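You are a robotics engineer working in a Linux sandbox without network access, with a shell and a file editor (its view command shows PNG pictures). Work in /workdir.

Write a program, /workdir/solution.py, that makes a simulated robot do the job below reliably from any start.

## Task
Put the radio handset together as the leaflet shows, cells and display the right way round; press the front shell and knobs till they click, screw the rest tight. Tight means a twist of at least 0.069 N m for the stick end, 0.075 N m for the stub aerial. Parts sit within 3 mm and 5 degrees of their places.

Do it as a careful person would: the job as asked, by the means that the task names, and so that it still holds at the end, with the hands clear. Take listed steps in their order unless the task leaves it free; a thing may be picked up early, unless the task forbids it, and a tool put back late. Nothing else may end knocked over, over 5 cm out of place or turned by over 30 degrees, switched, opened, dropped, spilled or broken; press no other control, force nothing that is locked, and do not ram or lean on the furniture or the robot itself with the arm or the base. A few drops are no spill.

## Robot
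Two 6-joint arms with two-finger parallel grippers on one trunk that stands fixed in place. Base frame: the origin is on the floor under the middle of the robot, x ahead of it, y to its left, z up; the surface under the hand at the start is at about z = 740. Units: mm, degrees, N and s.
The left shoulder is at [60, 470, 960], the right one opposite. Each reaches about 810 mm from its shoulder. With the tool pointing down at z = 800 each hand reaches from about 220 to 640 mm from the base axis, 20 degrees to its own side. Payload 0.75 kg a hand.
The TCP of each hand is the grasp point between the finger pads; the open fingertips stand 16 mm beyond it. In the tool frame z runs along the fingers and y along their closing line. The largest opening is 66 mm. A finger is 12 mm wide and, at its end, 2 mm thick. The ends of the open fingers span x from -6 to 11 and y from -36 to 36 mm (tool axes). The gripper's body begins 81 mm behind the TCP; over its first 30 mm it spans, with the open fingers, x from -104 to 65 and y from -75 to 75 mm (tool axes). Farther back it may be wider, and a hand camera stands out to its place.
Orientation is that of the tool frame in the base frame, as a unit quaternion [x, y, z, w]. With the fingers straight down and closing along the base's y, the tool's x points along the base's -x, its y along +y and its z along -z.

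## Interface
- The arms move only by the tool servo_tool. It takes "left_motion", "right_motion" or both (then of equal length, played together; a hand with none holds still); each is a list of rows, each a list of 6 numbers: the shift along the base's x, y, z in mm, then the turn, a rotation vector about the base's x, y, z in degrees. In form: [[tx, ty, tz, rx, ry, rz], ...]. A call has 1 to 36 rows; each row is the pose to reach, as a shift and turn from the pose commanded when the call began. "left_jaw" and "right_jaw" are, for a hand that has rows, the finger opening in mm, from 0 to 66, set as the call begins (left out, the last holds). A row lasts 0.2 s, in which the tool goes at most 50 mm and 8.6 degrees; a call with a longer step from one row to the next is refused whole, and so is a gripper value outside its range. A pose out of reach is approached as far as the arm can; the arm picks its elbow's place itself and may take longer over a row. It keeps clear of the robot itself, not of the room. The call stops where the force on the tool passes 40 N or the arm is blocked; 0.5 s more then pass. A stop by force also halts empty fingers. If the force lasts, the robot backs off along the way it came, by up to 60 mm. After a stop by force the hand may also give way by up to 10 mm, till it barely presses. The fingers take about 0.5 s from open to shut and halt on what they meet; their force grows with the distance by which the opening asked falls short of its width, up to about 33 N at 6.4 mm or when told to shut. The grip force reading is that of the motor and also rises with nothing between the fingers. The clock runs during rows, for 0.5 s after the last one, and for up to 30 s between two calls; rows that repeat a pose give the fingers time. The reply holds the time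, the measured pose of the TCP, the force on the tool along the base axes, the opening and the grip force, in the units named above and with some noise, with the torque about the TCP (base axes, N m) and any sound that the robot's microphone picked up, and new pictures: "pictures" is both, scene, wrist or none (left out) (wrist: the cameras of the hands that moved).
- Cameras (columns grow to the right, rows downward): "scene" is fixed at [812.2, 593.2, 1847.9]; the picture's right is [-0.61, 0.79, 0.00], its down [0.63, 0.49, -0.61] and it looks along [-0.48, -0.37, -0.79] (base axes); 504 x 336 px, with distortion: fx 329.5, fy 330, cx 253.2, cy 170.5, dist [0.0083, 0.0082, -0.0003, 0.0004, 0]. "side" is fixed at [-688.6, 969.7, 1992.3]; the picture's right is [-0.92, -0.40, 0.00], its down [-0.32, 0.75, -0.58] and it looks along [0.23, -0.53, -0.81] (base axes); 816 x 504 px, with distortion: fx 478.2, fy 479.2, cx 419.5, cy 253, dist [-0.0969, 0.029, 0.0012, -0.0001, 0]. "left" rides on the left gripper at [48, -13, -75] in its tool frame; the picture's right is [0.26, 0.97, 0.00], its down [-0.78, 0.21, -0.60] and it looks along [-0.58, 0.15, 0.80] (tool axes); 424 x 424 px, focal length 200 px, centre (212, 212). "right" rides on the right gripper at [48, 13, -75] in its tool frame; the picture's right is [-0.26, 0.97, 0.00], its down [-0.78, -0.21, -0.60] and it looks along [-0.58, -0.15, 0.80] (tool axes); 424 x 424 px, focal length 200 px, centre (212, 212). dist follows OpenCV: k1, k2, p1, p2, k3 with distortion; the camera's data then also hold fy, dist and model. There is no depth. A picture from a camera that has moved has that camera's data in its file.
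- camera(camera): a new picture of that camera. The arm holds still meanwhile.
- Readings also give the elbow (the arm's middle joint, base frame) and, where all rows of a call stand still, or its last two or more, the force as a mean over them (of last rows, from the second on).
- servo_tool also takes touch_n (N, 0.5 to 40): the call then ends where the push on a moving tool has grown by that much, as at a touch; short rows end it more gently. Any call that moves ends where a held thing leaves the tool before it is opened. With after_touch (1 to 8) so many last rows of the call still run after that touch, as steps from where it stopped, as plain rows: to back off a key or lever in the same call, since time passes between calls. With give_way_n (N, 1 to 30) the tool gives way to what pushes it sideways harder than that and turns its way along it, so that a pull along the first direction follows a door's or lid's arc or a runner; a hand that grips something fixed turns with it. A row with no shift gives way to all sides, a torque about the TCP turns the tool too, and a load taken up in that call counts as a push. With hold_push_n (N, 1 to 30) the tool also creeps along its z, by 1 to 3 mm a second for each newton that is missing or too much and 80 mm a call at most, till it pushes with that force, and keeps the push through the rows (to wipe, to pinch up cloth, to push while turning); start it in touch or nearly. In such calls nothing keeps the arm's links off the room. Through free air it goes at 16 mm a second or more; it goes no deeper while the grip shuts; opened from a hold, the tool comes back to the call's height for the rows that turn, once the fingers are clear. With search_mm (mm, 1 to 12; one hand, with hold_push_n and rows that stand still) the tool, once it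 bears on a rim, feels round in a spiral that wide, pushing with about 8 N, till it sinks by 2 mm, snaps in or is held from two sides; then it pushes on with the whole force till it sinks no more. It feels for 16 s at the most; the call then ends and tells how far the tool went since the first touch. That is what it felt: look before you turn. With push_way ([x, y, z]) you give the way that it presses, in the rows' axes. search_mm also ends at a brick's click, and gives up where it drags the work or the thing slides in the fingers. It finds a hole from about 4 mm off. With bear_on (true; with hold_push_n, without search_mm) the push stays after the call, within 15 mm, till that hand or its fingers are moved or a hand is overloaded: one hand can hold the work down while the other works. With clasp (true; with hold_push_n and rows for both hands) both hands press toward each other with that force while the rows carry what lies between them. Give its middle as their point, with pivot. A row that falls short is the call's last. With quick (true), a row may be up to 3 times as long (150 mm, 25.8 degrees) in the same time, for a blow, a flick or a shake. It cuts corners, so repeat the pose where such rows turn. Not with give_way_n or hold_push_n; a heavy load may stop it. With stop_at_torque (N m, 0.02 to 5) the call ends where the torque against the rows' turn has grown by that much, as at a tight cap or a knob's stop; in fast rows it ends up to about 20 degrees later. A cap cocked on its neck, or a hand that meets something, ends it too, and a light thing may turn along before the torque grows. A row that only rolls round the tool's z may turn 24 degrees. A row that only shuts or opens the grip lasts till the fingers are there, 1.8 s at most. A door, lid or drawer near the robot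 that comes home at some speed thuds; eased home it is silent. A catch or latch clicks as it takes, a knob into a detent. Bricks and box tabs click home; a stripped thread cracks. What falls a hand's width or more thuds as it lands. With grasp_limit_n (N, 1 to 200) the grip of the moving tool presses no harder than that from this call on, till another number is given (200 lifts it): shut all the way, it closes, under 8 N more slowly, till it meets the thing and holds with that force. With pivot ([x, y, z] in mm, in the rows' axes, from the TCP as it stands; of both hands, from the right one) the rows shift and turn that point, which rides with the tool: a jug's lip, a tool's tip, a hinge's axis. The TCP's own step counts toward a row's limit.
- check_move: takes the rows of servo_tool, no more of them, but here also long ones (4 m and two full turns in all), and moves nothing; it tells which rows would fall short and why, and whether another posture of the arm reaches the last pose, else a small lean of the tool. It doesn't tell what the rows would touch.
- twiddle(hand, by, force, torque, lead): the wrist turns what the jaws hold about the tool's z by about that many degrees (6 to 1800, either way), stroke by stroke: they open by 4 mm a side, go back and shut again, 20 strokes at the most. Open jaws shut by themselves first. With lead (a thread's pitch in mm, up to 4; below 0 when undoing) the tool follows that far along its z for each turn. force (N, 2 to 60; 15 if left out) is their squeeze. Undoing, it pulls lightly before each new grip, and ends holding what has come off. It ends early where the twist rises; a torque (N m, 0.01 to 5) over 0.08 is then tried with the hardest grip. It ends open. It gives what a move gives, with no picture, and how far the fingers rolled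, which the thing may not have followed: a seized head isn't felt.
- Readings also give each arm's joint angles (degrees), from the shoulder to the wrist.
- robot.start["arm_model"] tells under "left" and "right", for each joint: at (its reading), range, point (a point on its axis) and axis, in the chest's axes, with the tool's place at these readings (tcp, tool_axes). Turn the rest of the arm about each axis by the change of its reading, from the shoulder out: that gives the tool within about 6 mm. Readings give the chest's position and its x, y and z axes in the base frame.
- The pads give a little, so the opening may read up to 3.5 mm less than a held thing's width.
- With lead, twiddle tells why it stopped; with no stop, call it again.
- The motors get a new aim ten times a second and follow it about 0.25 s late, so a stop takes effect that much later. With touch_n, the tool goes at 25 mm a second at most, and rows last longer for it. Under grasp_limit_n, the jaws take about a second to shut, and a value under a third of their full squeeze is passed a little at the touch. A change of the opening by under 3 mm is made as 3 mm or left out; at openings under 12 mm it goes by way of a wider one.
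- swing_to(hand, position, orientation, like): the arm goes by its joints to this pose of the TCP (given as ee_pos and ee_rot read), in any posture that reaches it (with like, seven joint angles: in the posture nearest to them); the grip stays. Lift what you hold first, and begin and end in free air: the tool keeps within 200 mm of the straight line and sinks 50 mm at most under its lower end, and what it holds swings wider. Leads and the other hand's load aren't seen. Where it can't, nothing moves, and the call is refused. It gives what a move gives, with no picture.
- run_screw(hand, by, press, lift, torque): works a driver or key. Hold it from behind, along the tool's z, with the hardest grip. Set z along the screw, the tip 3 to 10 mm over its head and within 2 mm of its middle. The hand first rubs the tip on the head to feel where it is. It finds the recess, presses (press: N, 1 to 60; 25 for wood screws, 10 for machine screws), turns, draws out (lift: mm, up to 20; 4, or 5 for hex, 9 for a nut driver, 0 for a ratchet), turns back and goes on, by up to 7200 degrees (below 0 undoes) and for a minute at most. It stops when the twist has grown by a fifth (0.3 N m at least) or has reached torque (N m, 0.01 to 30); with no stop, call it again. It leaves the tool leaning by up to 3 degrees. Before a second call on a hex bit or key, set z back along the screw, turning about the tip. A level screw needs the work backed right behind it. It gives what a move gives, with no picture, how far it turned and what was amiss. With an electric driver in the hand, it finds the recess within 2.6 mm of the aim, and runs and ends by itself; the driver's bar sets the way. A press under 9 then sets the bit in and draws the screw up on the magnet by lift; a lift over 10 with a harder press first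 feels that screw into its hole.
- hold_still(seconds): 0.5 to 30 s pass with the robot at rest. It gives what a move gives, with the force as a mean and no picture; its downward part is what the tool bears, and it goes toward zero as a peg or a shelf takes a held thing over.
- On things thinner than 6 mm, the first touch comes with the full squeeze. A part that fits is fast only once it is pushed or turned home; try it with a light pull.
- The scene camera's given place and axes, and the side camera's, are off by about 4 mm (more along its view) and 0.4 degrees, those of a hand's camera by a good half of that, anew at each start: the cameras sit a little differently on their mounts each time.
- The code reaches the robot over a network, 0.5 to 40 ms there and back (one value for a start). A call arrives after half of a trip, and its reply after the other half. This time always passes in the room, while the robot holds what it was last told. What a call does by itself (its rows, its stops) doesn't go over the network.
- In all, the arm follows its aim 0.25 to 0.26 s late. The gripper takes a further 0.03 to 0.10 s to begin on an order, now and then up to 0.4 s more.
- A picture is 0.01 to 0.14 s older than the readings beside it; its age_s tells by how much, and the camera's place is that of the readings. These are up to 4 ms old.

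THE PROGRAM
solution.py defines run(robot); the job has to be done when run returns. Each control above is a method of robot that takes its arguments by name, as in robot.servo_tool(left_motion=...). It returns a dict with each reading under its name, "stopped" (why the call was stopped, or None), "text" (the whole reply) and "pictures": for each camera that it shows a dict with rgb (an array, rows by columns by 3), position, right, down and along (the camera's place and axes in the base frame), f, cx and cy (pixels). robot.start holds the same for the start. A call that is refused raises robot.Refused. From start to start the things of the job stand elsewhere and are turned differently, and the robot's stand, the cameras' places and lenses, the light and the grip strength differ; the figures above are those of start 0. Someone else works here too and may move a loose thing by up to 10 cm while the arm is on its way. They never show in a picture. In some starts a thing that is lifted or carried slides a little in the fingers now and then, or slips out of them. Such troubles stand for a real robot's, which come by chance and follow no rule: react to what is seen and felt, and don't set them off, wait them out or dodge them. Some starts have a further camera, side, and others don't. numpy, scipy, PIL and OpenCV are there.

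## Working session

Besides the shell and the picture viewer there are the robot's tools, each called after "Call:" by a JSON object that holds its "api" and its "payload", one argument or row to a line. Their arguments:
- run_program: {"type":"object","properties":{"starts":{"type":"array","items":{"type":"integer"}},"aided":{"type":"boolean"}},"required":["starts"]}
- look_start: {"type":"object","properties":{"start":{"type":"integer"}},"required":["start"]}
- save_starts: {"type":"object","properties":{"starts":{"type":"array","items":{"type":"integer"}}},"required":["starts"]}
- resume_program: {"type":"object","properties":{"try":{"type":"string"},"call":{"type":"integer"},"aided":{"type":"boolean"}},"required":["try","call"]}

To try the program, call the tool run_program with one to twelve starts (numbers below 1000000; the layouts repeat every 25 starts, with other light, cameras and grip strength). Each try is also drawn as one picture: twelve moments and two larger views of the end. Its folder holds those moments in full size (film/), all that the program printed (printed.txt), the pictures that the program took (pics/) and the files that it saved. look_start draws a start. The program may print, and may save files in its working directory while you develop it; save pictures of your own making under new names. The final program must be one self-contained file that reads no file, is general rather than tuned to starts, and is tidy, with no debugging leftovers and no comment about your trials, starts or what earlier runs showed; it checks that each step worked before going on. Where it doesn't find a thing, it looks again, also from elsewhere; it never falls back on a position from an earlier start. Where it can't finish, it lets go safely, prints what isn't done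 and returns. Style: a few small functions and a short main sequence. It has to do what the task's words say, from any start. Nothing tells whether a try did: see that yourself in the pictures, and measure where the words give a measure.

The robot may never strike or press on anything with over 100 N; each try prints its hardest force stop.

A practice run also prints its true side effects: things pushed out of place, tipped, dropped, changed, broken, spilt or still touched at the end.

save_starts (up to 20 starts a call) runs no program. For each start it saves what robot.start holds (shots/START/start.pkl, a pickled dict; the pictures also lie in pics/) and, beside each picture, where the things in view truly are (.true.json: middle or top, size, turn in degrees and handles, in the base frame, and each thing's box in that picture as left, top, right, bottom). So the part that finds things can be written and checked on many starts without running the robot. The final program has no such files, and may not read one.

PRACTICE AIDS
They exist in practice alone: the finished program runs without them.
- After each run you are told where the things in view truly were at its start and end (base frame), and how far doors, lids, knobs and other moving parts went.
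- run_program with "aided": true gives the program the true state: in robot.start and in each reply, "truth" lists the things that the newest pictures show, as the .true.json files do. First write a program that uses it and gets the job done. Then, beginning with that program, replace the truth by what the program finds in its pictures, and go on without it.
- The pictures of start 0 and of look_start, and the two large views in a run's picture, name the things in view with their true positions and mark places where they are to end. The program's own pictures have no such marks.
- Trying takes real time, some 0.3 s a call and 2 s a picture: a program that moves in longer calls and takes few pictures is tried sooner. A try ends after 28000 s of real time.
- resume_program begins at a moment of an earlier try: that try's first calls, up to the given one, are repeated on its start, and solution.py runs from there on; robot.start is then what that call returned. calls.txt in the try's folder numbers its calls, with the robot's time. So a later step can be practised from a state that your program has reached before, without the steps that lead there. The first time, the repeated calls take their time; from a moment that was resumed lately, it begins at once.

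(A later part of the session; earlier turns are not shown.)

```bash
cd /workdir && cat src/a_geometry.py src/b_models.py src/c_vision.py
```

```text
"""Assembles the radio handset with two soft arms and their hand cameras.

Lengths are in mm, angles in degrees, and a pose is a 4 x 4 matrix in the base frame.
"""
import collections
import contextlib
import itertools

import cv2
import numpy as np
from scipy.spatial import ConvexHull
from scipy.spatial.transform import Rotation

TABLE_TOP, MAT_TOP = 740.0, 754.0
X, Y, Z = np.eye(3)


# ---------------------------------------------------------------- geometry

def pose(position=(0, 0, 0), turn=(0, 0, 0)):
    """A pose from a position and a rotation vector; either may be a stack."""
    position, turn = np.broadcast_arrays(np.asarray(position, float), np.asarray(turn, float))
    out = np.zeros(turn.shape[:-1] + (4, 4))
    rotations = Rotation.from_rotvec(np.radians(turn.reshape(-1, 3))).as_matrix()
    out[..., :3, :3] = rotations.reshape(turn.shape[:-1] + (3, 3))
    out[..., :3, 3], out[..., 3, 3] = position, 1
    return out


def about(axis, angle):
    return pose(turn=np.multiply.outer(angle, axis))


def apply(frame, points):
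    return points @ np.swapaxes(frame[..., :3, :3], -1, -2) + frame[..., None, :3, 3]


def nudged(frame, step):
    """The frame shifted along the base axes and turned about its own origin."""
    step = np.asarray(step, float)
    out = pose(turn=step[..., 3:]) @ frame
    out[..., :3, 3] = frame[..., :3, 3] + step[..., :3]
    return out


def shifted(frame, shift):
    return pose(shift) @ frame


def raised(frame, height):
    return shifted(frame, np.multiply.outer(height, Z))


def step_between(start, end):
    """The inverse of nudged."""
    turn = end[..., :3, :3] @ np.swapaxes(start[..., :3, :3], -1, -2)
    vector = np.degrees(Rotation.from_matrix(turn.reshape(-1, 3, 3)).as_rotvec())
    return np.concatenate([end[..., :3, 3] - start[..., :3, 3], vector.reshape(turn.shape[:-1])], -1)


def norm(vectors):
    return np.linalg.norm(vectors, axis=-1)


def unit(vectors):
    return vectors / (norm(vectors)[..., None] + 1e-12)


def dot(a, b):
    return np.einsum('...i,...i->...', a, b)


inv = np.linalg.inv


def box(colour, size, heights, at=(0, 0)):
    corners = itertools.product((-size[0] / 2, size[0] / 2), (-size[1] / 2, size[1] / 2), heights)
    return colour, np.array(list(corners)) + (*at, 0)


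def rod(colour, width, heights, at=(0, 0), sides=16):
    """An upright cylinder, or a cone where width is given for each height."""
    angles = np.arange(sides) * 2 * np.pi / sides
    radii = np.broadcast_to(width, len(heights)) / (1 + np.cos(np.pi / sides))
    return colour, np.array([(at[0] + r * np.cos(a), at[1] + r * np.sin(a), z)
                             for r, z in zip(radii, heights) for a in angles])


def spread_over(hull, spacing):
    """Evenly spread points on a hull's faces, with their normals."""
    a, b, c = np.swapaxes(hull.points[hull.simplices], 0, 1)
    count = int(hull.area / spacing ** 2) + 1
    faces = np.searchsorted(np.cumsum(norm(np.cross(b - a, c - a))), (np.arange(count) + 0.5) / count * 2 * hull.area)
    u, v = np.sort(np.outer((0.7549, 0.5698), np.arange(count) + 1) % 1, axis=0)[..., None]
    return zip(a[faces] * u + b[faces] * (v - u) + c[faces] * (1 - v), hull.equations[faces, :3])


class Shape:
    """Convex solids, each with a colour, with points along their edges and patches on their faces."""

    def __init__(self, solids, spacing=2.0):
        self.solids, self.spacing = solids, spacing
        self.corners = np.vstack([corners for _, corners in solids])
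        self.radius = norm(self.corners).max()
        planes, samples, patches = [], [], []
        for colour, corners in solids:
            hull = ConvexHull(corners)
            planes.append(np.unique(hull.equations.round(4), axis=0))
            patches += [(*patch, colour) for patch in spread_over(hull, 2 * spacing)]
            for face, neighbours in enumerate(hull.neighbors):
                for k, other in enumerate(neighbours):
                    normals = hull.equations[[face, other], :3]
                    if other > face and dot(*normals) < 0.9999:
                        a, b = corners[np.delete(hull.simplices[face], k)]
                        count = max(1, round(norm(b - a) / spacing))
                        samples += [(a + (b - a) * (i + 0.5) / count, (b - a) / count, normals,
                                     corners.mean(0), colour) for i in range(count)]
        self.points, self.tangents, self.normals, self.middles, self.colours = map(np.array, zip(*samples))
        self.sharp = dot(self.normals[:, 0], self.normals[:, 1]) < 0.8
        self.first_plane = np.cumsum([0] + [len(p) for p in planes[:-1]])
        self.planes = np.vstack(planes).T.astype(np.float32)
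        points, normals, colours = map(np.array, zip(*patches))
        bare = self.distance(points + 0.1 * normals) > 0
        self.patches = points[bare], normals[bare], colours[bare]

    def heights(self, points):
        return points.astype(np.float32) @ self.planes[:3] + self.planes[3]

    def distance(self, points):
        """How far each point lies outside the shape; never more than the true distance."""
        return np.maximum.reduceat(self.heights(points), self.first_plane, -1).min(-1)

    def hides(self, eye, points, margin=-0.25):
        """Whether the shape, grown by the margin, stands between the eye and each point."""
        start, end = self.heights(eye) - margin, self.heights(points) - margin
        with np.errstate(all='ignore'):
            crossing = start / (start - end)
        enters = np.maximum.reduceat(np.where(start > 0, np.where(end > 0, 2, crossing), 0), self.first_plane, -1)
        leaves = np.minimum.reduceat(np.where(end > 0, crossing, 1), self.first_plane, -1)
        return (enters < leaves).any(-1)


# ---------------------------------------------------------------- kinematics

UPPER_ARM, UPPER_ARM_BEND, FOREARM, HAND = 305.84, 11.23, 300.05, 199.8


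def shoulder(side):
    """side is 1 for the right arm and -1 for the left."""
    return np.array([60.0, -470.0 * side, 960.0])


def forward(side, joints):
    waist, lift, elbow, twist, wrist, roll = np.moveaxis(joints, -1, 0)
    links = [(Z * side, waist, 0), (Y, lift + UPPER_ARM_BEND, UPPER_ARM), (Y, elbow - UPPER_ARM_BEND, FOREARM),
             (Z * side, twist, 0), (Y, wrist, HAND), (Z * side, roll, 0)]
    frame = pose(shoulder(side))
    for axis, angle, length in links:
        frame = frame @ about(axis, angle)
        frame[..., :3, 3] += frame[..., :3, 2] * length
    return frame


def inverse(side, tool):
    """Joint angles for a tool pose; out of reach, the elbow comes out straight."""
    reach = tool[..., :3, 3] - tool[..., :3, 2] * HAND - shoulder(side)
    span = norm(reach)

    def corner(near, far):
        return np.degrees(np.arccos(np.clip((near ** 2 + span ** 2 - far ** 2) / (2 * near * span), -1, 1)))

    waist = np.degrees(np.arctan2(reach[..., 1], reach[..., 0]))
    slope = np.degrees(np.arccos(reach[..., 2] / span))
    lift, forearm = slope - corner(UPPER_ARM, FOREARM) - UPPER_ARM_BEND, slope + corner(FOREARM, UPPER_ARM)
    rest = about(Y, -forearm) @ about(Z, -waist) @ tool
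    twist, roll = np.arctan2(rest[..., 1, 2], rest[..., 0, 2]), np.arctan2(rest[..., 2, 1], -rest[..., 2, 0])
    wrist = np.degrees(np.arccos(np.clip(rest[..., 2, 2], -1, 1)))
    return np.stack([side * waist, lift, forearm - lift, side * np.degrees(twist), wrist, side * np.degrees(roll)], -1)


def jacobian(side, joints):
    return step_between(forward(side, joints), forward(side, joints + np.eye(6) * 0.01)).T / 0.01


def camera_mount(side):
    mount = pose((47.7, 12.65 * side, -75))
    return mount @ about(Z, -90 + 14.85 * side) @ about(X, 36.67) @ about(Z, 180)


# ---------------------------------------------------------------- models

# Each colour is one or two boxes in the space of tones: brightness, red over green, green over blue.
COLOURS = dict(any=[((0, 9), (-9, 9), (-9, 9))],
               mat=[((4.2, 5.6), (-0.24, -0.08), (0.08, 0.22))],
               wood=[((4.4, 5.6), (0.12, 0.26), (0.2, 0.36)), ((5.35, 9), (0, 0.2), (0.2, 0.32))],
               black=[((0, 4.2), (-0.1, 0.15), (-0.04, 0.2)), ((0, 4.6), (-0.03, 0.07), (-0.05, 0.08))],
               grey=[((0, 9), (-0.04, 0.07), (-0.05, 0.08))],
               white=[((4.7, 9), (-0.03, 0.1), (-0.04, 0.13))],
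               screen=[((4.8, 9), (-0.07, 0.01), (0.08, 0.22))],
               red=[((0, 9), (0.5, 2), (0, 0.33))],
               orange=[((4.6, 9), (0.33, 0.7), (0.22, 0.48))],
               yellow=[((0, 9), (0.05, 0.35), (0.47, 2))],
               green=[((0, 9), (-1, -0.15), (0.33, 0.62))],
               teal=[((0, 4.45), (-1, -0.02), (0, 0.22)), ((0, 5.3), (-1, -0.27), (-0.01, 0.1))],
               sky=[((4.7, 9), (-0.33, -0.17), (-0.16, -0.05))],
               blue=[((0, 5.2), (-1, -0.12), (-1, -0.2))],
               purple=[((0, 9), (0.08, 0.45), (-1, -0.15))],
               lilac=[((0, 9), (-0.02, 0.12), (-0.14, 0.08))])
COLOUR_RANGES = np.array([(boxes[0], boxes[-1]) for boxes in COLOURS.values()], np.float32)
(ANY, GREEN_MAT, WOOD, BLACK, GREY, WHITE, SCREEN, RED, ORANGE, YELLOW, GREEN, TEAL, SKY, BLUE, PURPLE,
 LILAC) = range(len(COLOURS))
SIGNS = (1, -1)
ROUND = 24


def loft(colour, *levels):
    """A solid through rectangles, each given by its x range, y range and height."""
    return colour, np.array([(x, y, z) for xs, ys, z in levels for x in xs for y in ys])


FINGER = Shape([loft(BLACK, ((-1.6, 8.3), (0, 1.8), 15.8), ((-16, 16.4), (3.9, 19.8), -25)),
                loft(BLACK, ((-16, 16.4), (3.9, 19.8), -25), ((-26, 23), (6, 27), -50)),
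                loft(BLACK, ((8, 22), (3, 24), -38), ((8, 29), (2, 24), -48), ((-26, 29), (1, 24), -81))], 3)
FINGERTIP, PAD_MIDDLE, WIDE_OPEN = 15.8, 3.3, 66
GRIPPER_BODY = Shape([box(BLACK, (64, 156), (-120, -78)), box(BLACK, (44, 56), (-110, -70), (48, 0)),
                      box(BLACK, (80, 60), (-135, -89), (-68, 0)), box(BLACK, (80, 90), (-230, -120))], 5)


def finger_poses(tool, opening):
    return [tool @ np.diag([1, sign, 1, 1]) @ pose((0, opening / 2, 0)) for sign in SIGNS]


def frame_walls(size, wall, heights, at=(0, 0), colour=GREY):
    """Four walls round an opening of the given size."""
    return [box(colour, np.where(axis, wall, np.add(size, 2 * wall)), heights, at + sign * axis * np.add(size, wall) / 2)
            for axis in np.eye(2) for sign in SIGNS]


FLOOR = 4.0
POCKETS = [((15.2, 15.2), 14, (54, sign * y)) for sign in SIGNS for y in (22, 50, 74)] + \
          [((51.2, 51.2), 12, (8, sign * 52)) for sign in SIGNS] + \
          [((25.2, 33.2), 11, (22, 0)), ((29.2, 41.2), 13, (-14, 0))]
SHELL_SOLIDS = (
    [box(GREY, (138, 178), (0, FLOOR))] + frame_walls((134, 174), 3, (0, 12))
    + [wall for size, top, at in POCKETS for wall in frame_walls(size, 2, (FLOOR, top), at)]
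    + [box(GREY, (9.5, 1.6), (FLOOR, 18), (-45, y)) for y in (-81, -13, 13, 81)]
    + [box(GREY, (2.2, 6), (FLOOR, 15), (x, y)) for x in (-34, -56) for y in (-71, -23, 23, 71)]
    + [box(GREY, (3.5, 4), (FLOOR, 19), (x, sign * y)) for sign in SIGNS
       for x, y in ((65, 35), (-65, 8), (18, 85), (-30, 85))]
    + [box(ANY, (3.2, 12.2), (FLOOR, 4.3), (-45, y)) for y in (-59, -35, 35, 59)]
    + [box(ANY, (12.2, 3.2), (FLOOR, 4.3), (-45, y)) for y in (-59, 35)]
    + [box(GREY, (24.5, 17.5), (0, 12), (82.3, 0)), rod(ANY, 9.2, (12, 27.3), (86, 0), 6),
       rod(ANY, (6, 6, 3.6), (27.3, 34, 35.2), (86, 0), 12)])
NEST = [box(GREY, (5.3, 28), (0, 6), (a * 73.5, b * 49)) for a in SIGNS for b in SIGNS] + \
       [box(GREY, (108, 5.3), (0, 6), (0, sign * 93.5)) for sign in SIGNS]
PINS = [rod(GREY, 4.5, (0, 8), at, 6) for at in [(-115, 28), (-115, -28), (-100, -240), (-100, -287), (35, -290)]
        + list(itertools.product((-84, -106), (149, 197, 245, 293)))]
MAT_SIZE, TABLE_EDGE = np.array([300, 650]), -200
MAT = Shape([box(GREEN_MAT, MAT_SIZE - 9.4, (-0.05, 0))], 6)
MAT_WITH_SHELL = Shape(MAT.solids + NEST + SHELL_SOLIDS, 5)
UPRIGHT, UPSIDE_DOWN = np.eye(4), about(X, 180)
ON_SIDE = [about(Y, 90) @ about(Z, turn) for turn in (0, 90, 180, 270)]


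def by_sides(point, along_x, along_y):
    """A hold: the ways to pinch a point, each with the turn that brings y onto the closing line, and the width."""
    return [(point, 90 * k * Z, width) for k, width in enumerate((along_y, along_x) * 2) if width]


def by_round(height, width):
    return [(height * Z, turn * Z, width) for turn in np.arange(ROUND) * 360 / ROUND]


def by_ends(length):
    return [(length / 2 * Z, 90 * sign * X, length) for sign in SIGNS]


class Kind:
    """A kind of part.

    Its first solid is its body. repeats tells how often a full turn about z brings it onto itself, and rests how it
    can lie. Its first hold is the one by which it goes into its seat.
    """

    def __init__(self, name, solids, repeats, rests, holds, spacing=2.0):
        self.name, self.repeats, self.rests, self.holds = name, repeats, np.array(rests), holds
        self.shape = Shape(solids, spacing)
        self.colour, corners = solids[0]
        self.middle, self.size = corners.mean(0), np.ptp(corners, axis=0)
        self.body = Shape([solid for solid in solids if solid[0] == self.colour], 1.5 * spacing)
        self.body.sharp[:] = False


def toggle(name, colour):
    solids = [box(colour, (13.5, 13.5), (0, 26.3)), rod(ANY, 6.2, (26.3, 33)),
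              rod(colour, (3, 4.9, 2.5), (33, 45.8, 47.3), sides=8)]
    return Kind(name + ' toggle', solids, 4, [UPRIGHT, ON_SIDE[0]], [by_sides(20 * Z, 14, 14), by_ends(47)])


def gimbal(name, colour):
    solids = [box(colour, (49, 49), (0, 24.6)), rod(ANY, 39.7, (24.6, 27), sides=20), rod(GREY, 26.7, (26, 27.2)),
              rod(ANY, 6.6, (27, 42), sides=8), rod(ANY, (3.6, 3.6, 2), (42, 48.5, 49.5), sides=8)]
    return Kind(name + ' gimbal', solids, 4, [UPRIGHT, ON_SIDE[0]], [by_sides(19 * Z, 50, 50), by_round(38, 7)], 3)


BACK = Kind('back shell', SHELL_SOLIDS, 1, [UPRIGHT],
            [by_sides((-68.5, y, z), 3, None) for z in (10, 11, 12, 13) for y in (35, 47, 56)], 3)
RADIO = Kind('radio module', [box(PURPLE, (23.4, 31.6), (0, 17)), box(LILAC, (17.5, 22.3), (17, 19.2))],
             2, [UPRIGHT, UPSIDE_DOWN] + ON_SIDE[:2], [by_sides(z * Z, 24, 32) for z in (14, 9)] + [by_ends(19)])
CELL = Kind('cell', [rod(SKY, 18, (0, 53)), rod(RED, 18, (53, 65))], ROUND, [ON_SIDE[0], UPRIGHT],
            [by_round(32.5, 18)], 3)
DISPLAY = Kind('display', [box(BLACK, (27.4, 39.2), (0, 26.8)), box(SCREEN, (17.4, 34.2), (26, 27.1), (2.9, 0)),
                           box(ORANGE, (4.6, 34.6), (26, 27.1), (-10.5, 0))],
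               1, [UPRIGHT, UPSIDE_DOWN] + ON_SIDE, [by_sides(z * Z, 28, 40) for z in (19, 13)] + [by_ends(27)], 3)
TOGGLES = [toggle('red', RED), toggle('yellow', YELLOW), toggle('green', GREEN), toggle('white', WHITE)]
POT = Kind('potentiometer', [box(TEAL, (13.5, 13.5), (0, 20.4)), box(ANY, (13.5, 13.5), (20.4, 26.1)),
                             box(WHITE, (12.5, 12.5), (26, 26.3)), rod(ANY, 7.5, (26.3, 32.2), sides=12),
                             rod(ANY, (4.9, 4.9, 2.5), (32, 38.3, 39.3), sides=8)],
           4, [UPRIGHT, ON_SIDE[0]], [by_sides(20 * Z, 14, 14), by_ends(39)])
GIMBALS = [gimbal('red', RED), gimbal('blue', BLUE)]
PLATE = 24.0
FRONT = Kind('front shell', [box(WHITE, (140, 180), (0, PLATE)), box(ANY, (22, 11.5), (PLATE, 38.3), (18, 0)),
                             box(ANY, (25, 36.5), (PLATE - 1, PLATE + 0.1), (-14, 0))]
             + [rod(ANY, width, (PLATE - 1, PLATE + 0.1), (x, sign * y), sides) for sign in SIGNS
                for width, x, y, sides in ((42, 8, 52, 24), (9, 54, 22, 8), (9, 54, 50, 8), (9, 54, 74, 8))],
             1, [UPRIGHT], [by_sides((18, 0, z), 22, 12) for z in (31, 34)], 4)
KNOB = Kind('knob', [rod(BLACK, 15.6, (0, 14)), rod(WHITE, 11.3, (13, 14.3))],
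            ROUND, [UPRIGHT, UPSIDE_DOWN, ON_SIDE[0]], [by_round(8, 16), by_ends(14)])
STICK_END = Kind('stick end', [rod(YELLOW, 13.4, (0, 17.6)), rod(ANY, 4.5, (-0.1, 1), sides=8)],
                 ROUND, [UPRIGHT, UPSIDE_DOWN, ON_SIDE[0]], [by_round(9.5, 14), by_ends(18)], 1.5)
AERIAL = Kind('aerial', [rod(BLACK, (11.6, 8.3, 5), (18, 79.6, 81.2)), rod(BLACK, 14.4, (0, 18))],
              ROUND, [UPRIGHT, ON_SIDE[0] @ about(Y, 2)], [by_round(13, 15), by_round(35, 11)], 3)
# ---------------------------------------------------------------- pictures

FOCAL, CENTRE, FINGER_ROW = 200.4, 211.5, 135
MAT_COLOUR = np.array([0.84, 1.0, 0.84])


def tones(rgb):
    """Brightness and two colour differences, on a logarithmic scale."""
    logs = np.log(np.asarray(rgb, np.float32) + 20)
    return logs @ np.array([[1 / 3, 1, 0], [1 / 3, -1, 1], [1 / 3, 0, -1]], np.float32)


def likeness(colours, tone, shade=0):
    """How well each tone fits its colour, from 0 to 1, where shade may have taken so much of its brightness."""
    distances = []
    for ranges in (COLOUR_RANGES[colours, 0], COLOUR_RANGES[colours, 1]):
        low, high = ranges[..., 0] - np.float32((shade, shade / 20, shade / 20)), ranges[..., 1]
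        beyond = np.maximum(0, np.maximum(low - tone, tone - high)) * np.float32((5, 20, 20))
        distances.append(dot(beyond, beyond))
    return np.exp(-0.5 * np.minimum(*distances))


class View:
    """A hand-camera picture with the arm's state at the time."""

    def __init__(self, arm, rgb, shade=0):
        self.arm, self.joints, self.opening, self.rgb, self.shade = arm, arm.joints, arm.opening, rgb, shade
        self.develop()

    def develop(self):
        self.tones = tones(cv2.GaussianBlur(self.rgb.astype(np.float32), (0, 0), 0.7) * self.arm.white_balance)
        self.locate()

    def locate(self):
        self.tool = self.arm.true_pose(self.joints)
        self.camera = self.tool @ self.arm.mount()

    def pixels(self, points):
        local = (points - self.camera[:3, 3]) @ self.camera[:3, :3]
        depth = np.maximum(local[..., 2], 1e-3)
        return local[..., :2] / depth[..., None] * FOCAL + CENTRE, depth

    def sample(self, pixels):
        flat = np.resize(pixels.astype(np.float32), (pixels.size // 2048 + 1, 1024, 2))
        values = cv2.remap(self.tones, flat, None, cv2.INTER_LINEAR, borderMode=cv2.BORDER_REPLICATE)
        return values.reshape(-1, 3)[:pixels.size // 2].reshape(pixels.shape[:-1] + (3,))

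    def shows(self, points, others=(), margin=1.0):
        """Whether each point is in the picture, not behind a finger or one of the other (shape, pose)."""
        pixels, _ = self.pixels(points)
        seen = (abs(pixels - CENTRE) < CENTRE - 4).all(-1)
        fingers = [(FINGER, frame, margin, FINGER_ROW) for frame in finger_poses(self.tool, self.opening)]
        for shape, frame, grown, row in fingers + [(shape, frame, -0.25, 0) for shape, frame in others]:
            back, test = inv(frame), seen & (pixels[..., 1] > row)
            seen[test] = ~shape.hides(apply(back, self.camera[None, :3, 3]), apply(back, points[test]), grown)
        return seen


def outline(view, shape, frames, others):
    """The edge points that the view should show of the shape in each of the frames."""
    eyes = apply(inv(frames), view.camera[None, :3, 3])
    facing = dot(shape.normals, (eyes - shape.points)[:, :, None]) > 0
    border = facing[..., 0] != facing[..., 1]
    which, index = np.nonzero(border | facing[..., 0] & shape.sharp)
    if len(frames) <= 10:
        free = ~shape.hides(eyes[which, 0], shape.points[index])
        which, index = which[free], index[free]
    world = [dot(frames[which, :3, :3], v[index, None]) for v in (shape.points, shape.tangents, shape.middles)]
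    lever, tangent, middle = world
    origin = frames[which, :3, 3]
    seen = view.shows(origin + lever, others)
    return [v[seen] for v in (which, index, border[which, index], origin, lever, tangent, middle)]


def match(view, shape, frames, reach, others=()):
    """Compares the shape's edges with the picture's, up to reach pixels away.

    For each frame, gives the normal equations of the nudge that lays them on one another, and a score.
    """
    which, index, border, origin, lever, tangent, middle = outline(view, shape, frames, others)
    pixel, depth = view.pixels(origin + lever)
    along = view.pixels(origin + lever + tangent)[0] - pixel
    across = unit(along[:, ::-1] * (1, -1))
    across *= np.sign(dot(across, pixel - view.pixels(origin + middle)[0]) + 1e-9)[:, None]
    offsets = np.arange(-round(reach) - 3, round(reach) + 4)
    profile = view.sample(pixel[:, None] + across[:, None] * offsets[:, None])
    contrast = norm((profile[:, 2:] - profile[:, :-2]) * np.float32((1, 1.5, 1.2)))
    before, peak, after = contrast[:, 1:-3], contrast[:, 2:-2], contrast[:, 3:-1]
    found = offsets[3:-3] + np.clip(0.5 * (after - before) / np.maximum(2 * peak - before - after, 1e-6), -1, 1)
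    alike = likeness(shape.colours[index, None], profile, view.shade)
    inside, outside = np.maximum(alike[:, 1:-5], alike[:, :-6]), np.minimum(alike[:, 5:-1], alike[:, 6:])
    merit = (peak >= np.maximum(before, after)) * peak ** 2 / (peak ** 2 + 0.07 ** 2)
    apart = 0.6 * ~np.isin(shape.colours[index, None], (ANY, GREY))
    merit *= np.where(border[:, None], inside * (1 - apart * outside), np.maximum(inside, outside))
    merit *= np.exp(-2 * (found / reach) ** 2)
    best = np.arange(len(index)), merit.argmax(1)
    merit, found, length = merit[best], found[best], norm(along)
    normal = np.c_[across * FOCAL, -dot(across, pixel - CENTRE)] / depth[:, None] @ view.camera[:3, :3].T
    rows = np.c_[normal, np.radians(np.cross(lever, normal)), found]
    weighted = rows * np.sqrt(merit * np.minimum(length, 3) / 3)[:, None]
    ends = np.searchsorted(which, np.arange(len(frames) + 1))
    sums = np.array([weighted[a:b].T @ weighted[a:b] for a, b in zip(ends, ends[1:])])
    main = border & (shape.colours[index] == shape.solids[0][0])
    credit = np.where(main, merit, 0.5 * (merit - 0.3))
    score = np.stack([np.bincount(which, length * v, len(frames)) for v in (credit, main)], -1)
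    return sums[:, :6, :6], sums[:, :6, 6], score


def colour_match(view, shape, frames, others=()):
    """For each frame, how many of the shape's patches in sight have their colour, and how many are in sight."""
    points, normals, colours = shape.patches
    eyes = apply(inv(frames), view.camera[None, :3, 3])
    which, index = np.nonzero((dot(normals, unit(eyes - points)) > 0.25) & (colours != ANY))
    if len(frames) <= 10:
        free = ~shape.hides(eyes[which, 0], points[index], -0.05)
        which, index = which[free], index[free]
    world = dot(frames[which, :3, :3], points[index, None]) + frames[which, :3, 3]
    seen = view.shows(world, others)
    alike = likeness(colours[index], view.sample(view.pixels(world)[0]), view.shade)
    return np.stack([np.bincount(which, seen * v, len(frames)) for v in (alike, 1)], -1)


def quality(views, shape, frames, others=(), reach=2):
    """How well the views show the shape in each frame, by its edges and its colours; about 0 to 1."""
    edges = sum(match(view, shape, frames, reach, others)[2] for view in views)
    colours = sum(colour_match(view, shape, frames, others) for view in views)
    return np.sqrt(edges[:, 0].clip(0) / (edges[:, 1] + 20) * colours[:, 0] / (colours[:, 1] + 1))


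def fit(views, shape, frames, slack, reaches, others=()):
    """Refines the frames in all views. slack is how far they may stray: six spreads, or an information matrix."""
    start, prior = frames, np.diag(np.power(slack, -2.0)) if np.ndim(slack) == 1 else slack
    for reach in reaches:
        information, pull, score = map(sum, zip(*(match(view, shape, frames, reach, others) for view in views)))
        trust = min(1, (2 / reach) ** 2)
        pull = pull * trust + dot(prior, step_between(frames, start)[:, None])
        frames = nudged(frames, np.linalg.solve(information * trust + prior, pull[..., None])[..., 0])
    return frames, score, information


def sharpest(view, shape, frame, frames, others):
    """Of many frames near one, that which lays the shape's edges on the most contrast in the picture."""
    _, index, _, origin, lever, tangent, _ = outline(view, shape, frame[None], others)
    along = view.pixels(origin + lever + tangent)[0] - view.pixels(origin + lever)[0]
    if len(index) == 0:
        return frame
    evenly = np.searchsorted(np.cumsum(norm(along)), np.linspace(0, 0.999, 400) * norm(along).sum())
    across = unit(along[evenly, ::-1] * (1, -1))
    pixels = view.pixels(apply(frames, shape.points[index[evenly]]))[0]
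    contrast = norm(view.sample(pixels + across) - view.sample(pixels - across))
    return frames[np.tanh(contrast / 0.4).sum(-1).argmax()]
```

```bash
cd /workdir && cat src/d_calibration.py src/e_arm.py src/f_finding.py
```

```text
# ---------------------------------------------------------------- calibration

def balance_white(arm, views):
    pixels = np.vstack([view.rgb[::4, ::4].reshape(-1, 3) for view in views if view.arm is arm]).astype(float)
    red, green, blue = pixels.T
    mat = np.median(pixels[(green > 1.04 * red) & (green > blue) & (green > 60)], 0)
    arm.white_balance = np.float32(MAT_COLOUR * mat[1] / mat)


def find_mat(views):
    """Where a rectangle of the mat's size covers the most green."""
    grid = np.dstack(np.meshgrid(np.arange(200, 850, 5), np.arange(-600, 600, 5), MAT_TOP, indexing='ij'))[..., :3]
    votes = np.zeros(grid.shape[:2], np.float32)
    for view in views:
        tone = view.sample(view.pixels(grid)[0])
        votes += view.shows(grid) * (likeness(GREEN_MAT, tone) - likeness(WOOD, tone))
    covered = cv2.boxFilter(np.sign(votes.round()), -1, (128, 58), borderType=cv2.BORDER_CONSTANT)
    return pose(grid.reshape(-1, 3)[covered.argmax()])


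def calibrate(arm, views, mat, reaches):
    """Fits the errors of the arm's joints, camera mount and base so that its views show the bench where it is."""
    spreads = np.r_[1, 0.5, 0.5, 3, 1.5, 3, 2, 2, 2, 0.2, 0.2, 0.2, 10, 10, 1.5, 0.35, 0.35, 0.01]
    wobble = np.diag([0.2] * 3 + [0.04] * 3) ** 2
    for reach in reaches:
        information, pull = np.diag(spreads ** -2.0), -arm.errors / spreads ** 2
        probes = arm.errors + np.eye(len(spreads)) * 0.01
        for view in views:
            cameras = arm.true_pose(view.joints, probes) @ arm.mount(probes)
            slopes = step_between(mat, view.camera @ inv(cameras) @ mat) / 0.01
            seen, wanted, _ = match(view, MAT if reach > 3 else MAT_WITH_SHELL, mat[None], reach)
            seen, wanted = (v[0] * min(1, (2 / reach) ** 2) for v in (seen, wanted))
            weight = slopes @ inv(np.eye(6) + seen @ wobble)
            information += weight @ seen @ slopes.T
            pull += weight @ wanted
        arm.errors = arm.errors + np.linalg.solve(information, pull)
        for view in views:
            view.locate()


# ---------------------------------------------------------------- arms

ROWS_PER_CALL, LONGEST_SPAN = 36, 590
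STIFFNESS = np.array([0.75, 4.6, 5.0, 0.17, 0.65, 0.17])  # N m per degree
STILL = np.array([0.02, 0.02, 0.025, 0.06, 0.06, 0.15])


class Mishap(Exception):
    """A step did not go as planned."""


class Arm:
    """One arm. Its joints trail their aims by a lag that depends on the way they last moved."""

    def __init__(self, robot, name):
        self.robot, self.name, self.side = robot, name, 1 if name == 'right' else -1
        self.errors, self.white_balance = np.zeros(18), np.ones(3, np.float32)
        self.lag_rising = np.array([-0.18, 0.25, -0.1, -0.1, -0.3, -0.25])
        self.lag_falling = np.array([0.15, 2.55, 0.7, 0.17, 0.22, 0.15])
        self.held, self.taken_at, self.clicks, self.aim_known = None, None, 0, False
        self.read(robot.start)
        self.aim = self.joints

    def read(self, reply):
        """Takes over a reply's readings; the tool's position refines the rounded joint angles."""
        joints = np.delete(reply[self.name + '_joint angles'], 2).astype(float)
        slopes = jacobian(self.side, joints)[:3]
        miss = reply[self.name + '_ee_pos'] - forward(self.side, joints)[:3, 3]
        self.joints = joints + slopes.T @ np.linalg.solve(slopes @ slopes.T + 20 * np.eye(3), miss)
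        self.opening = reply[self.name + '_gripper_width']
        self.twist = reply[self.name + '_wrist_torque'][2]
        self.clicks += any(sound in str(reply.get('heard')) for sound in ('snap', 'click'))
        self.reply = reply

    def call(self, control, aim, **arguments):
        try:
            self.read(getattr(self.robot, control)(**arguments))
        except self.robot.Refused as refusal:
            raise Mishap(refusal) from refusal
        self.aim = aim
        if self.reply['stopped']:
            self.aim, self.aim_known = self.resting_aim(), False
            raise Mishap(self.reply['stopped'])

    def base(self, errors):
        return pose(shoulder(self.side) + errors[..., 12:15], errors[..., 15:]) @ pose(-shoulder(self.side))

    def true_pose(self, joints, errors=None):
        errors = self.errors if errors is None else errors
        return self.base(errors) @ forward(self.side, joints + errors[..., :6])

    def mount(self, errors=None):
        return nudged(camera_mount(self.side), (self.errors if errors is None else errors)[..., 6:12])

    @property
    def tool(self):
        return self.true_pose(self.joints)

    def joints_for(self, tool):
        return inverse(self.side, inv(self.base(self.errors)) @ tool) - self.errors[:6]

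    def strain(self, tools):
        """A cost for each tool pose that grows toward the limits of the joints, and is infinite beyond."""
        waist, lift, elbow, twist, wrist, roll = np.moveaxis(self.joints_for(tools), -1, 0)
        margins = np.stack([100 - abs(waist), (69.5 - lift) * 2, lift + 45, elbow - 20, 140 - elbow, (125 - abs(twist)) / 2,
                            wrist - 14, 123 - wrist, (168 - abs(roll)) / 2])
        return np.where(margins.min(0) < 0, np.inf, (np.maximum(0, 1 - margins / 15) ** 2).sum(0))

    def within_reach(self, tool):
        """The pose, drawn toward the shoulder if it lies too far out."""
        wrist = tool[:3, 3] - tool[:3, 2] * HAND - shoulder(self.side)
        excess = norm(wrist[:2]) - np.sqrt(LONGEST_SPAN ** 2 - wrist[2] ** 2)
        return shifted(tool, -max(0, excess) * unit(wrist * (1, 1, 0)))

    def send(self, aims, opening=None, **options):
        """Plays joint aims as rows, with more rows between those that lie too far apart."""
        aims = np.vstack([self.aim, aims])
        poses = forward(self.side, aims)
        steps = step_between(poses[:-1], poses[1:])
        counts = np.maximum(norm(steps[:, :3]) / 40, norm(steps[:, 3:]) / 7).astype(int) + 1
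        aims = np.vstack([np.linspace(a, b, n + 1)[1:] for a, b, n in zip(aims, aims[1:], counts)])
        if opening is not None:
            options[self.name + '_jaw'] = float(opening)
        for chunk in np.array_split(aims, (len(aims) - 1) // ROWS_PER_CALL + 1):
            rows = step_between(forward(self.side, self.aim), forward(self.side, chunk))
            self.call('servo_tool', chunk[-1], **{self.name + '_motion': rows.tolist()}, **options)

    def lags(self, joints):
        """The lags of rising and of falling joints; the shoulder's grow with the reach."""
        sag = np.eye(6)[1] * (norm((forward(self.side, joints)[:3, 3] - shoulder(self.side))[:2]) / 450 - 1)
        return self.lag_rising + 0.6 * sag, self.lag_falling + 1.9 * sag

    def follow(self, path, learn=0.2, **options):
        """Leads the joints along a path, taking up their play first and at each reversal."""
        path = np.vstack([self.joints, path])
        idle = np.ptp(path, axis=0) < STILL
        path[:, idle] = self.joints[idle]
        lag, way, aims = self.joints - self.aim, np.zeros(6), []
        for start, end in zip(path, path[1:]):
            way = np.where(abs(end - start) * len(path) > STILL, np.sign(end - start), way)
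            lag = np.select([way > 0, way < 0], self.lags(end), lag)
            aims += [end - lag] if aims else [start - lag, end - lag]
        self.send(aims + aims[-1:], **options)
        miss = np.clip(self.joints - path[-1], -1, 1) * learn
        self.lag_rising += miss * (way > 0)
        self.lag_falling += miss * (way < 0)

    def line(self, start, end, pace):
        """The joint angles along a straight line, pace mm apart."""
        step = step_between(start, end)
        count = int(max(norm(step[:3]), 5 * norm(step[3:])) / pace) + 1
        return self.joints_for(nudged(start, np.linspace(0 * step, step, count + 1)[1:]))

    def move(self, target, pace=15, **options):
        self.follow(self.line(self.tool, target, pace), **options)

    def bear_down(self, target, force):
        """Aims past the target by as much as each joint gives under a vertical force, so that the push is straight."""
        joints = self.joints_for(target)
        way = -jacobian(self.side, joints)[2] * np.degrees(1) / 1000
        lag = np.where(way > 0.05, self.lag_rising, (self.lag_rising + self.lag_falling) / 2)
        aim = joints - lag + way * force / STIFFNESS
        self.send(np.linspace(self.aim, aim, 4)[[1, 2, 3, 3, 3]])

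    def resting_aim(self):
        """The aim at which friction keeps every joint where it is, whatever the hand lets go of."""
        return self.joints - np.mean(self.lags(self.joints), 0)

    def relax(self):
        self.send([self.resting_aim()] * 2)

    @property
    def rolled(self):
        return self.aim[5] * self.side

    def roll(self, angle, **options):
        """Turns the last joint alone; the angle grows the way that a screw goes in."""
        self.send([np.r_[self.aim[:5], angle * self.side]], **options)

    def miss(self, target):
        return norm(step_between(self.tool @ pose(Z * FINGERTIP), target @ pose(Z * FINGERTIP)) * (1, 1, 0.5, 1, 1, 1))

    def settle(self, target, tolerance, **options):
        for _ in range(6):
            if self.miss(target) < tolerance:
                break
            self.move(target, **options)

    def swing(self, target):
        """Goes through free air by the joints; this also sets the aim anew."""
        aim = self.joints_for(target) - (0, 1, 0.4, 0, 0, 0)
        tool = forward(self.side, aim)
        self.call('swing_to', aim, hand=self.name, position=tool[:3, 3].tolist(), like=np.insert(aim, 2, 0).tolist(),
                  orientation=Rotation.from_matrix(tool[:3, :3]).as_quat().tolist())
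        self.aim_known = True

    def grip(self, opening):
        self.send([self.aim] * 4, opening)

    def look(self, shade=0):
        return View(self, self.robot.camera(camera=self.name)['pictures'][self.name]['rgb'], shade)


# ---------------------------------------------------------------- finding parts

FREE, SLIDING = np.array([5, 5, 5, 20, 20, 20]), np.array([5, 5, 0.3, 0.3, 0.3, 20])
QUARTER_TURNS = pose(turn=np.degrees(Rotation.create_group('O').as_rotvec()))
SEEN = 0.45


def ground(mat, points, inset=0):
    """The height of the mat or the table under each point."""
    return np.where((abs(points - mat[:3, 3])[..., :2] < MAT_SIZE / 2 - inset).all(-1), MAT_TOP, TABLE_TOP)


def middle_of(kind, frames):
    return apply(frames, kind.middle[None])[..., 0, :]


def centred(kind, turns, point):
    """The frames turned as given, with the middle of the part's body at the point."""
    return shifted(turns, point - middle_of(kind, turns))


def lowest(kind, frames):
    return apply(frames, kind.shape.corners)[..., 2].min(-1)


def set_down(kind, frames, mat):
    return raised(frames, ground(mat, middle_of(kind, frames)) - lowest(kind, frames))


def alike_poses(kind, frame):
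    return frame @ about(Z, np.arange(kind.repeats) * 360 / kind.repeats)


def nearest_alike(kind, frame, other):
    """Of the frames that leave the part looking the same, the one most like the other."""
    poses = frame @ about(Z, np.arange(0, 360, 1 if kind.repeats == ROUND else 360 / kind.repeats))
    return poses[norm(step_between(poses, other)[:, 3:]).argmin()]


def levelled(kind, frame):
    """The nearest pose in which the part can rest on a level surface."""
    up = frame[2, :3]
    downs = alike_poses(kind, kind.rests[:, None])[..., 2, :3].reshape(-1, 3)
    if kind.repeats == ROUND:
        downs = np.c_[np.outer(norm(kind.rests[:, 2, :2]), unit(up[:2])), kind.rests[:, 2, 2]]
    face = frame[:3, :3] @ downs[np.argmax(downs @ up)]
    angle = np.degrees(np.arccos(np.clip(face[2], -1, 1)))
    return centred(kind, about(unit(np.cross(face, Z)), angle) @ frame, middle_of(kind, frame))


def resting_turns(kind):
    """Orientations that cover the ways in which a part may lie about."""
    step = 15 if kind.size[0] > 100 else 30
    return np.concatenate([about(Z, np.arange(0, 360 / (kind.repeats if abs(rest[2, 2]) > 0.9 else 1), step)) @ rest
                           for rest in kind.rests])


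def lookalikes(kind, frame):
    """The other poses in which the part's body would fill much the same space."""
    turns = QUARTER_TURNS[(abs(abs(QUARTER_TURNS[:, :3, :3]) @ kind.size - kind.size) < 2.5).all(1)]
    if kind.repeats > 2:
        turns = np.array([UPRIGHT, UPSIDE_DOWN] + ON_SIDE * bool(np.ptp(kind.size) < 5))
    turned = centred(kind, frame @ turns[np.trace(turns, axis1=1, axis2=2) < 3], middle_of(kind, frame))
    return np.concatenate([turned, frame @ pose(np.outer(SIGNS, Z) * kind.size[2] / 5)])


def nearest_views(kind, views, point, count):
    """The closest views that show all round the point."""
    probes = point + np.vstack([np.eye(3), -np.eye(3)]) * np.minimum(max(kind.size) / 2, (40, 40, 10))
    shares = np.array([view.shows(probes).mean() for view in views])
    order = np.argsort([view.pixels(point)[1] / (share ** 2 + 1e-6) for view, share in zip(views, shares)])
    return [views[i] for i in order[:count] if shares[i] >= 0.5]


def ground_gap(kind, frames, mat):
    corners = apply(frames, kind.shape.corners)
    return (corners[..., 2] - ground(mat, corners, 3)).min(-1)


def plausibility(kind, frames, mat, others):
    """Less than 1 for each frame in which the part would float, or lie in the ground or in other things."""
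    gap, points = ground_gap(kind, frames, mat), apply(frames, kind.shape.patches[0][::3])
    inside = np.zeros(points.shape[:-1], bool)
    for shape, frame in others:
        inside |= shape.distance(apply(inv(frame), points)) < -1
        inside |= shape.distance(apply(inv(frame), middle_of(kind, frames)))[:, None] < -2
    return np.interp(gap, (-10, -2.5, 6, 12), (0.3, 1, 1, 0.7)) * (1 - 2 * inside.mean(-1))


def refined(kind, views, frames, mat, others, reaches):
    """The frames fitted both freely and as resting on the ground, with their qualities."""
    free = fit(views, kind.shape, frames, FREE, reaches, others)[0]
    level = set_down(kind, np.array([levelled(kind, frame) for frame in free]), mat)
    frames = np.stack([free, fit(views, kind.shape, level, SLIDING, (4, 3, 2, 2), others)[0]])
    qualities = np.array([quality(views, kind.shape, some, others) * plausibility(kind, some, mat, others)
                          for some in frames])
    chosen = np.argmax(qualities + [[0], [0.03 + 0.05 / len(views)]], 0), np.arange(len(free))
    return frames[chosen], qualities[chosen]


def best_pose(kind, views, frames, mat, others, reach):
    """The pose that the views show best, near one of the frames or a lookalike of it, with its quality."""
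    if len(frames) > 5:
        frames = fit(views, kind.body, frames, FREE, reach * np.array([1, 0.8, 0.6, 0.45]))[0]
        qualities = quality(views, kind.shape, frames, reach=3)
        if qualities.max() < 0.2:
            return frames[0], 0
        frames = frames[np.argsort(-qualities)[:5]]
    frames, qualities = refined(kind, views, frames, mat, others, (reach * 0.7, 4, 3, 2, 2))
    frame, good = frames[qualities.argmax()], qualities.max()
    if good > 0.3:
        frames, qualities = refined(kind, views, lookalikes(kind, frame), mat, others, (reach, 4, 3, 2))
        if qualities.max() > good + 0.12 / len(views):
            return frames[qualities.argmax()], qualities.max()
    return frame, good


def slid_about(frame, point, step):
    """The frame slid over the table by up to 7 steps each way, and turned about the point by up to 2."""
    grid = np.array(list(itertools.product(range(-7, 8), range(-7, 8), [0], [0], [0], range(-2, 3))))
    return pose(point + step * grid[:, :3], step * grid[:, 3:]) @ pose(-point) @ frame


class Votes:
    """How much each spot over a patch of the bench looks like each colour, over all views."""

    def __init__(self, views, low, high, heights=(7, 21, 35, 50)):
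        axes = np.arange(low[0], high[0], 4), np.arange(low[1], high[1], 4), TABLE_TOP + np.array(heights)
        self.spots = np.stack(np.meshgrid(*axes, indexing='ij'), -1)
        self.views, self.samples, self.counts = views, [], np.zeros(self.spots.shape[:-1])
        for view in views:
            seen = norm(self.spots - view.camera[:3, 3]) < 420
            seen[seen] = view.shows(self.spots[seen], margin=2)
            self.samples.append((seen, view.sample(view.pixels(self.spots[seen])[0])))
            self.counts += seen
        self.bare = self.share([GREEN_MAT, WOOD])

    def share(self, colours):
        total = np.zeros(self.counts.shape)
        for seen, tone in self.samples:
            total[seen] += np.max([likeness(colour, tone) for colour in colours], 0)
        return total / (self.counts + 0.5)

    def peaks(self, kind, mat, taken, count):
        """The likeliest spots for a kind of part, away from the (shape, pose) already taken."""
        body = self.share([kind.colour]).max(-1, keepdims=True)
        share = self.share(set(kind.shape.colours) - {ANY}) * np.sqrt(body) * (1 - self.bare) ** 2
        width = np.sort(kind.size)[1] / 4
        share = cv2.GaussianBlur(share, (0, 0), width / 4) - 0.7 * cv2.GaussianBlur(share, (0, 0), width * 0.8)
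        free = np.ones(share.shape, bool)
        for shape, frame in taken:
            near = norm(self.spots - frame[:3, 3]) < shape.radius + 10
            free[near] &= shape.distance(apply(inv(frame), self.spots[near])) > 5
        share *= free * (self.spots[..., 2] > ground(mat, self.spots)) * np.where(free.all(-1), 1, 0.3)[..., None]
        for _ in range(count):
            spot = self.spots.reshape(-1, 3)[share.argmax()]
            yield spot
            share[norm((self.spots - spot)[..., :2]) < max(kind.size) * 0.7] = -1


def nearby(taken, point, distance):
    return [(shape, frame) for shape, frame in taken if norm(frame[:3, 3] - point) < shape.radius + distance]


def find(kind, count, votes, mat, taken):
    """The poses of at most so many parts of a kind, the clearest first, with their qualities."""
    found = []
    for spot in votes.peaks(kind, mat, taken, count + 10):
        views = nearest_views(kind, votes.views, spot, 6)
        if len(views) >= 2:
            frames = centred(kind, resting_turns(kind), spot)
            frames = set_down(kind, frames, mat) if len(kind.rests) == 1 else frames
            frame, good = best_pose(kind, views, frames, mat, nearby(taken, spot, 60), 6 + max(kind.size) / 6)
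            twins = [item for item in found if norm(middle_of(kind, item[0]) - middle_of(kind, frame)) < 12]
            if good > max([SEEN - 0.1] + [other for _, other in twins]):
                found = [item for item in found if not any(item is twin for twin in twins)] + [(frame, good)]
        if sum(good > SEEN + 0.2 for _, good in found) >= count:
            break
    return sorted(found, key=lambda item: -item[1])[:count]
```

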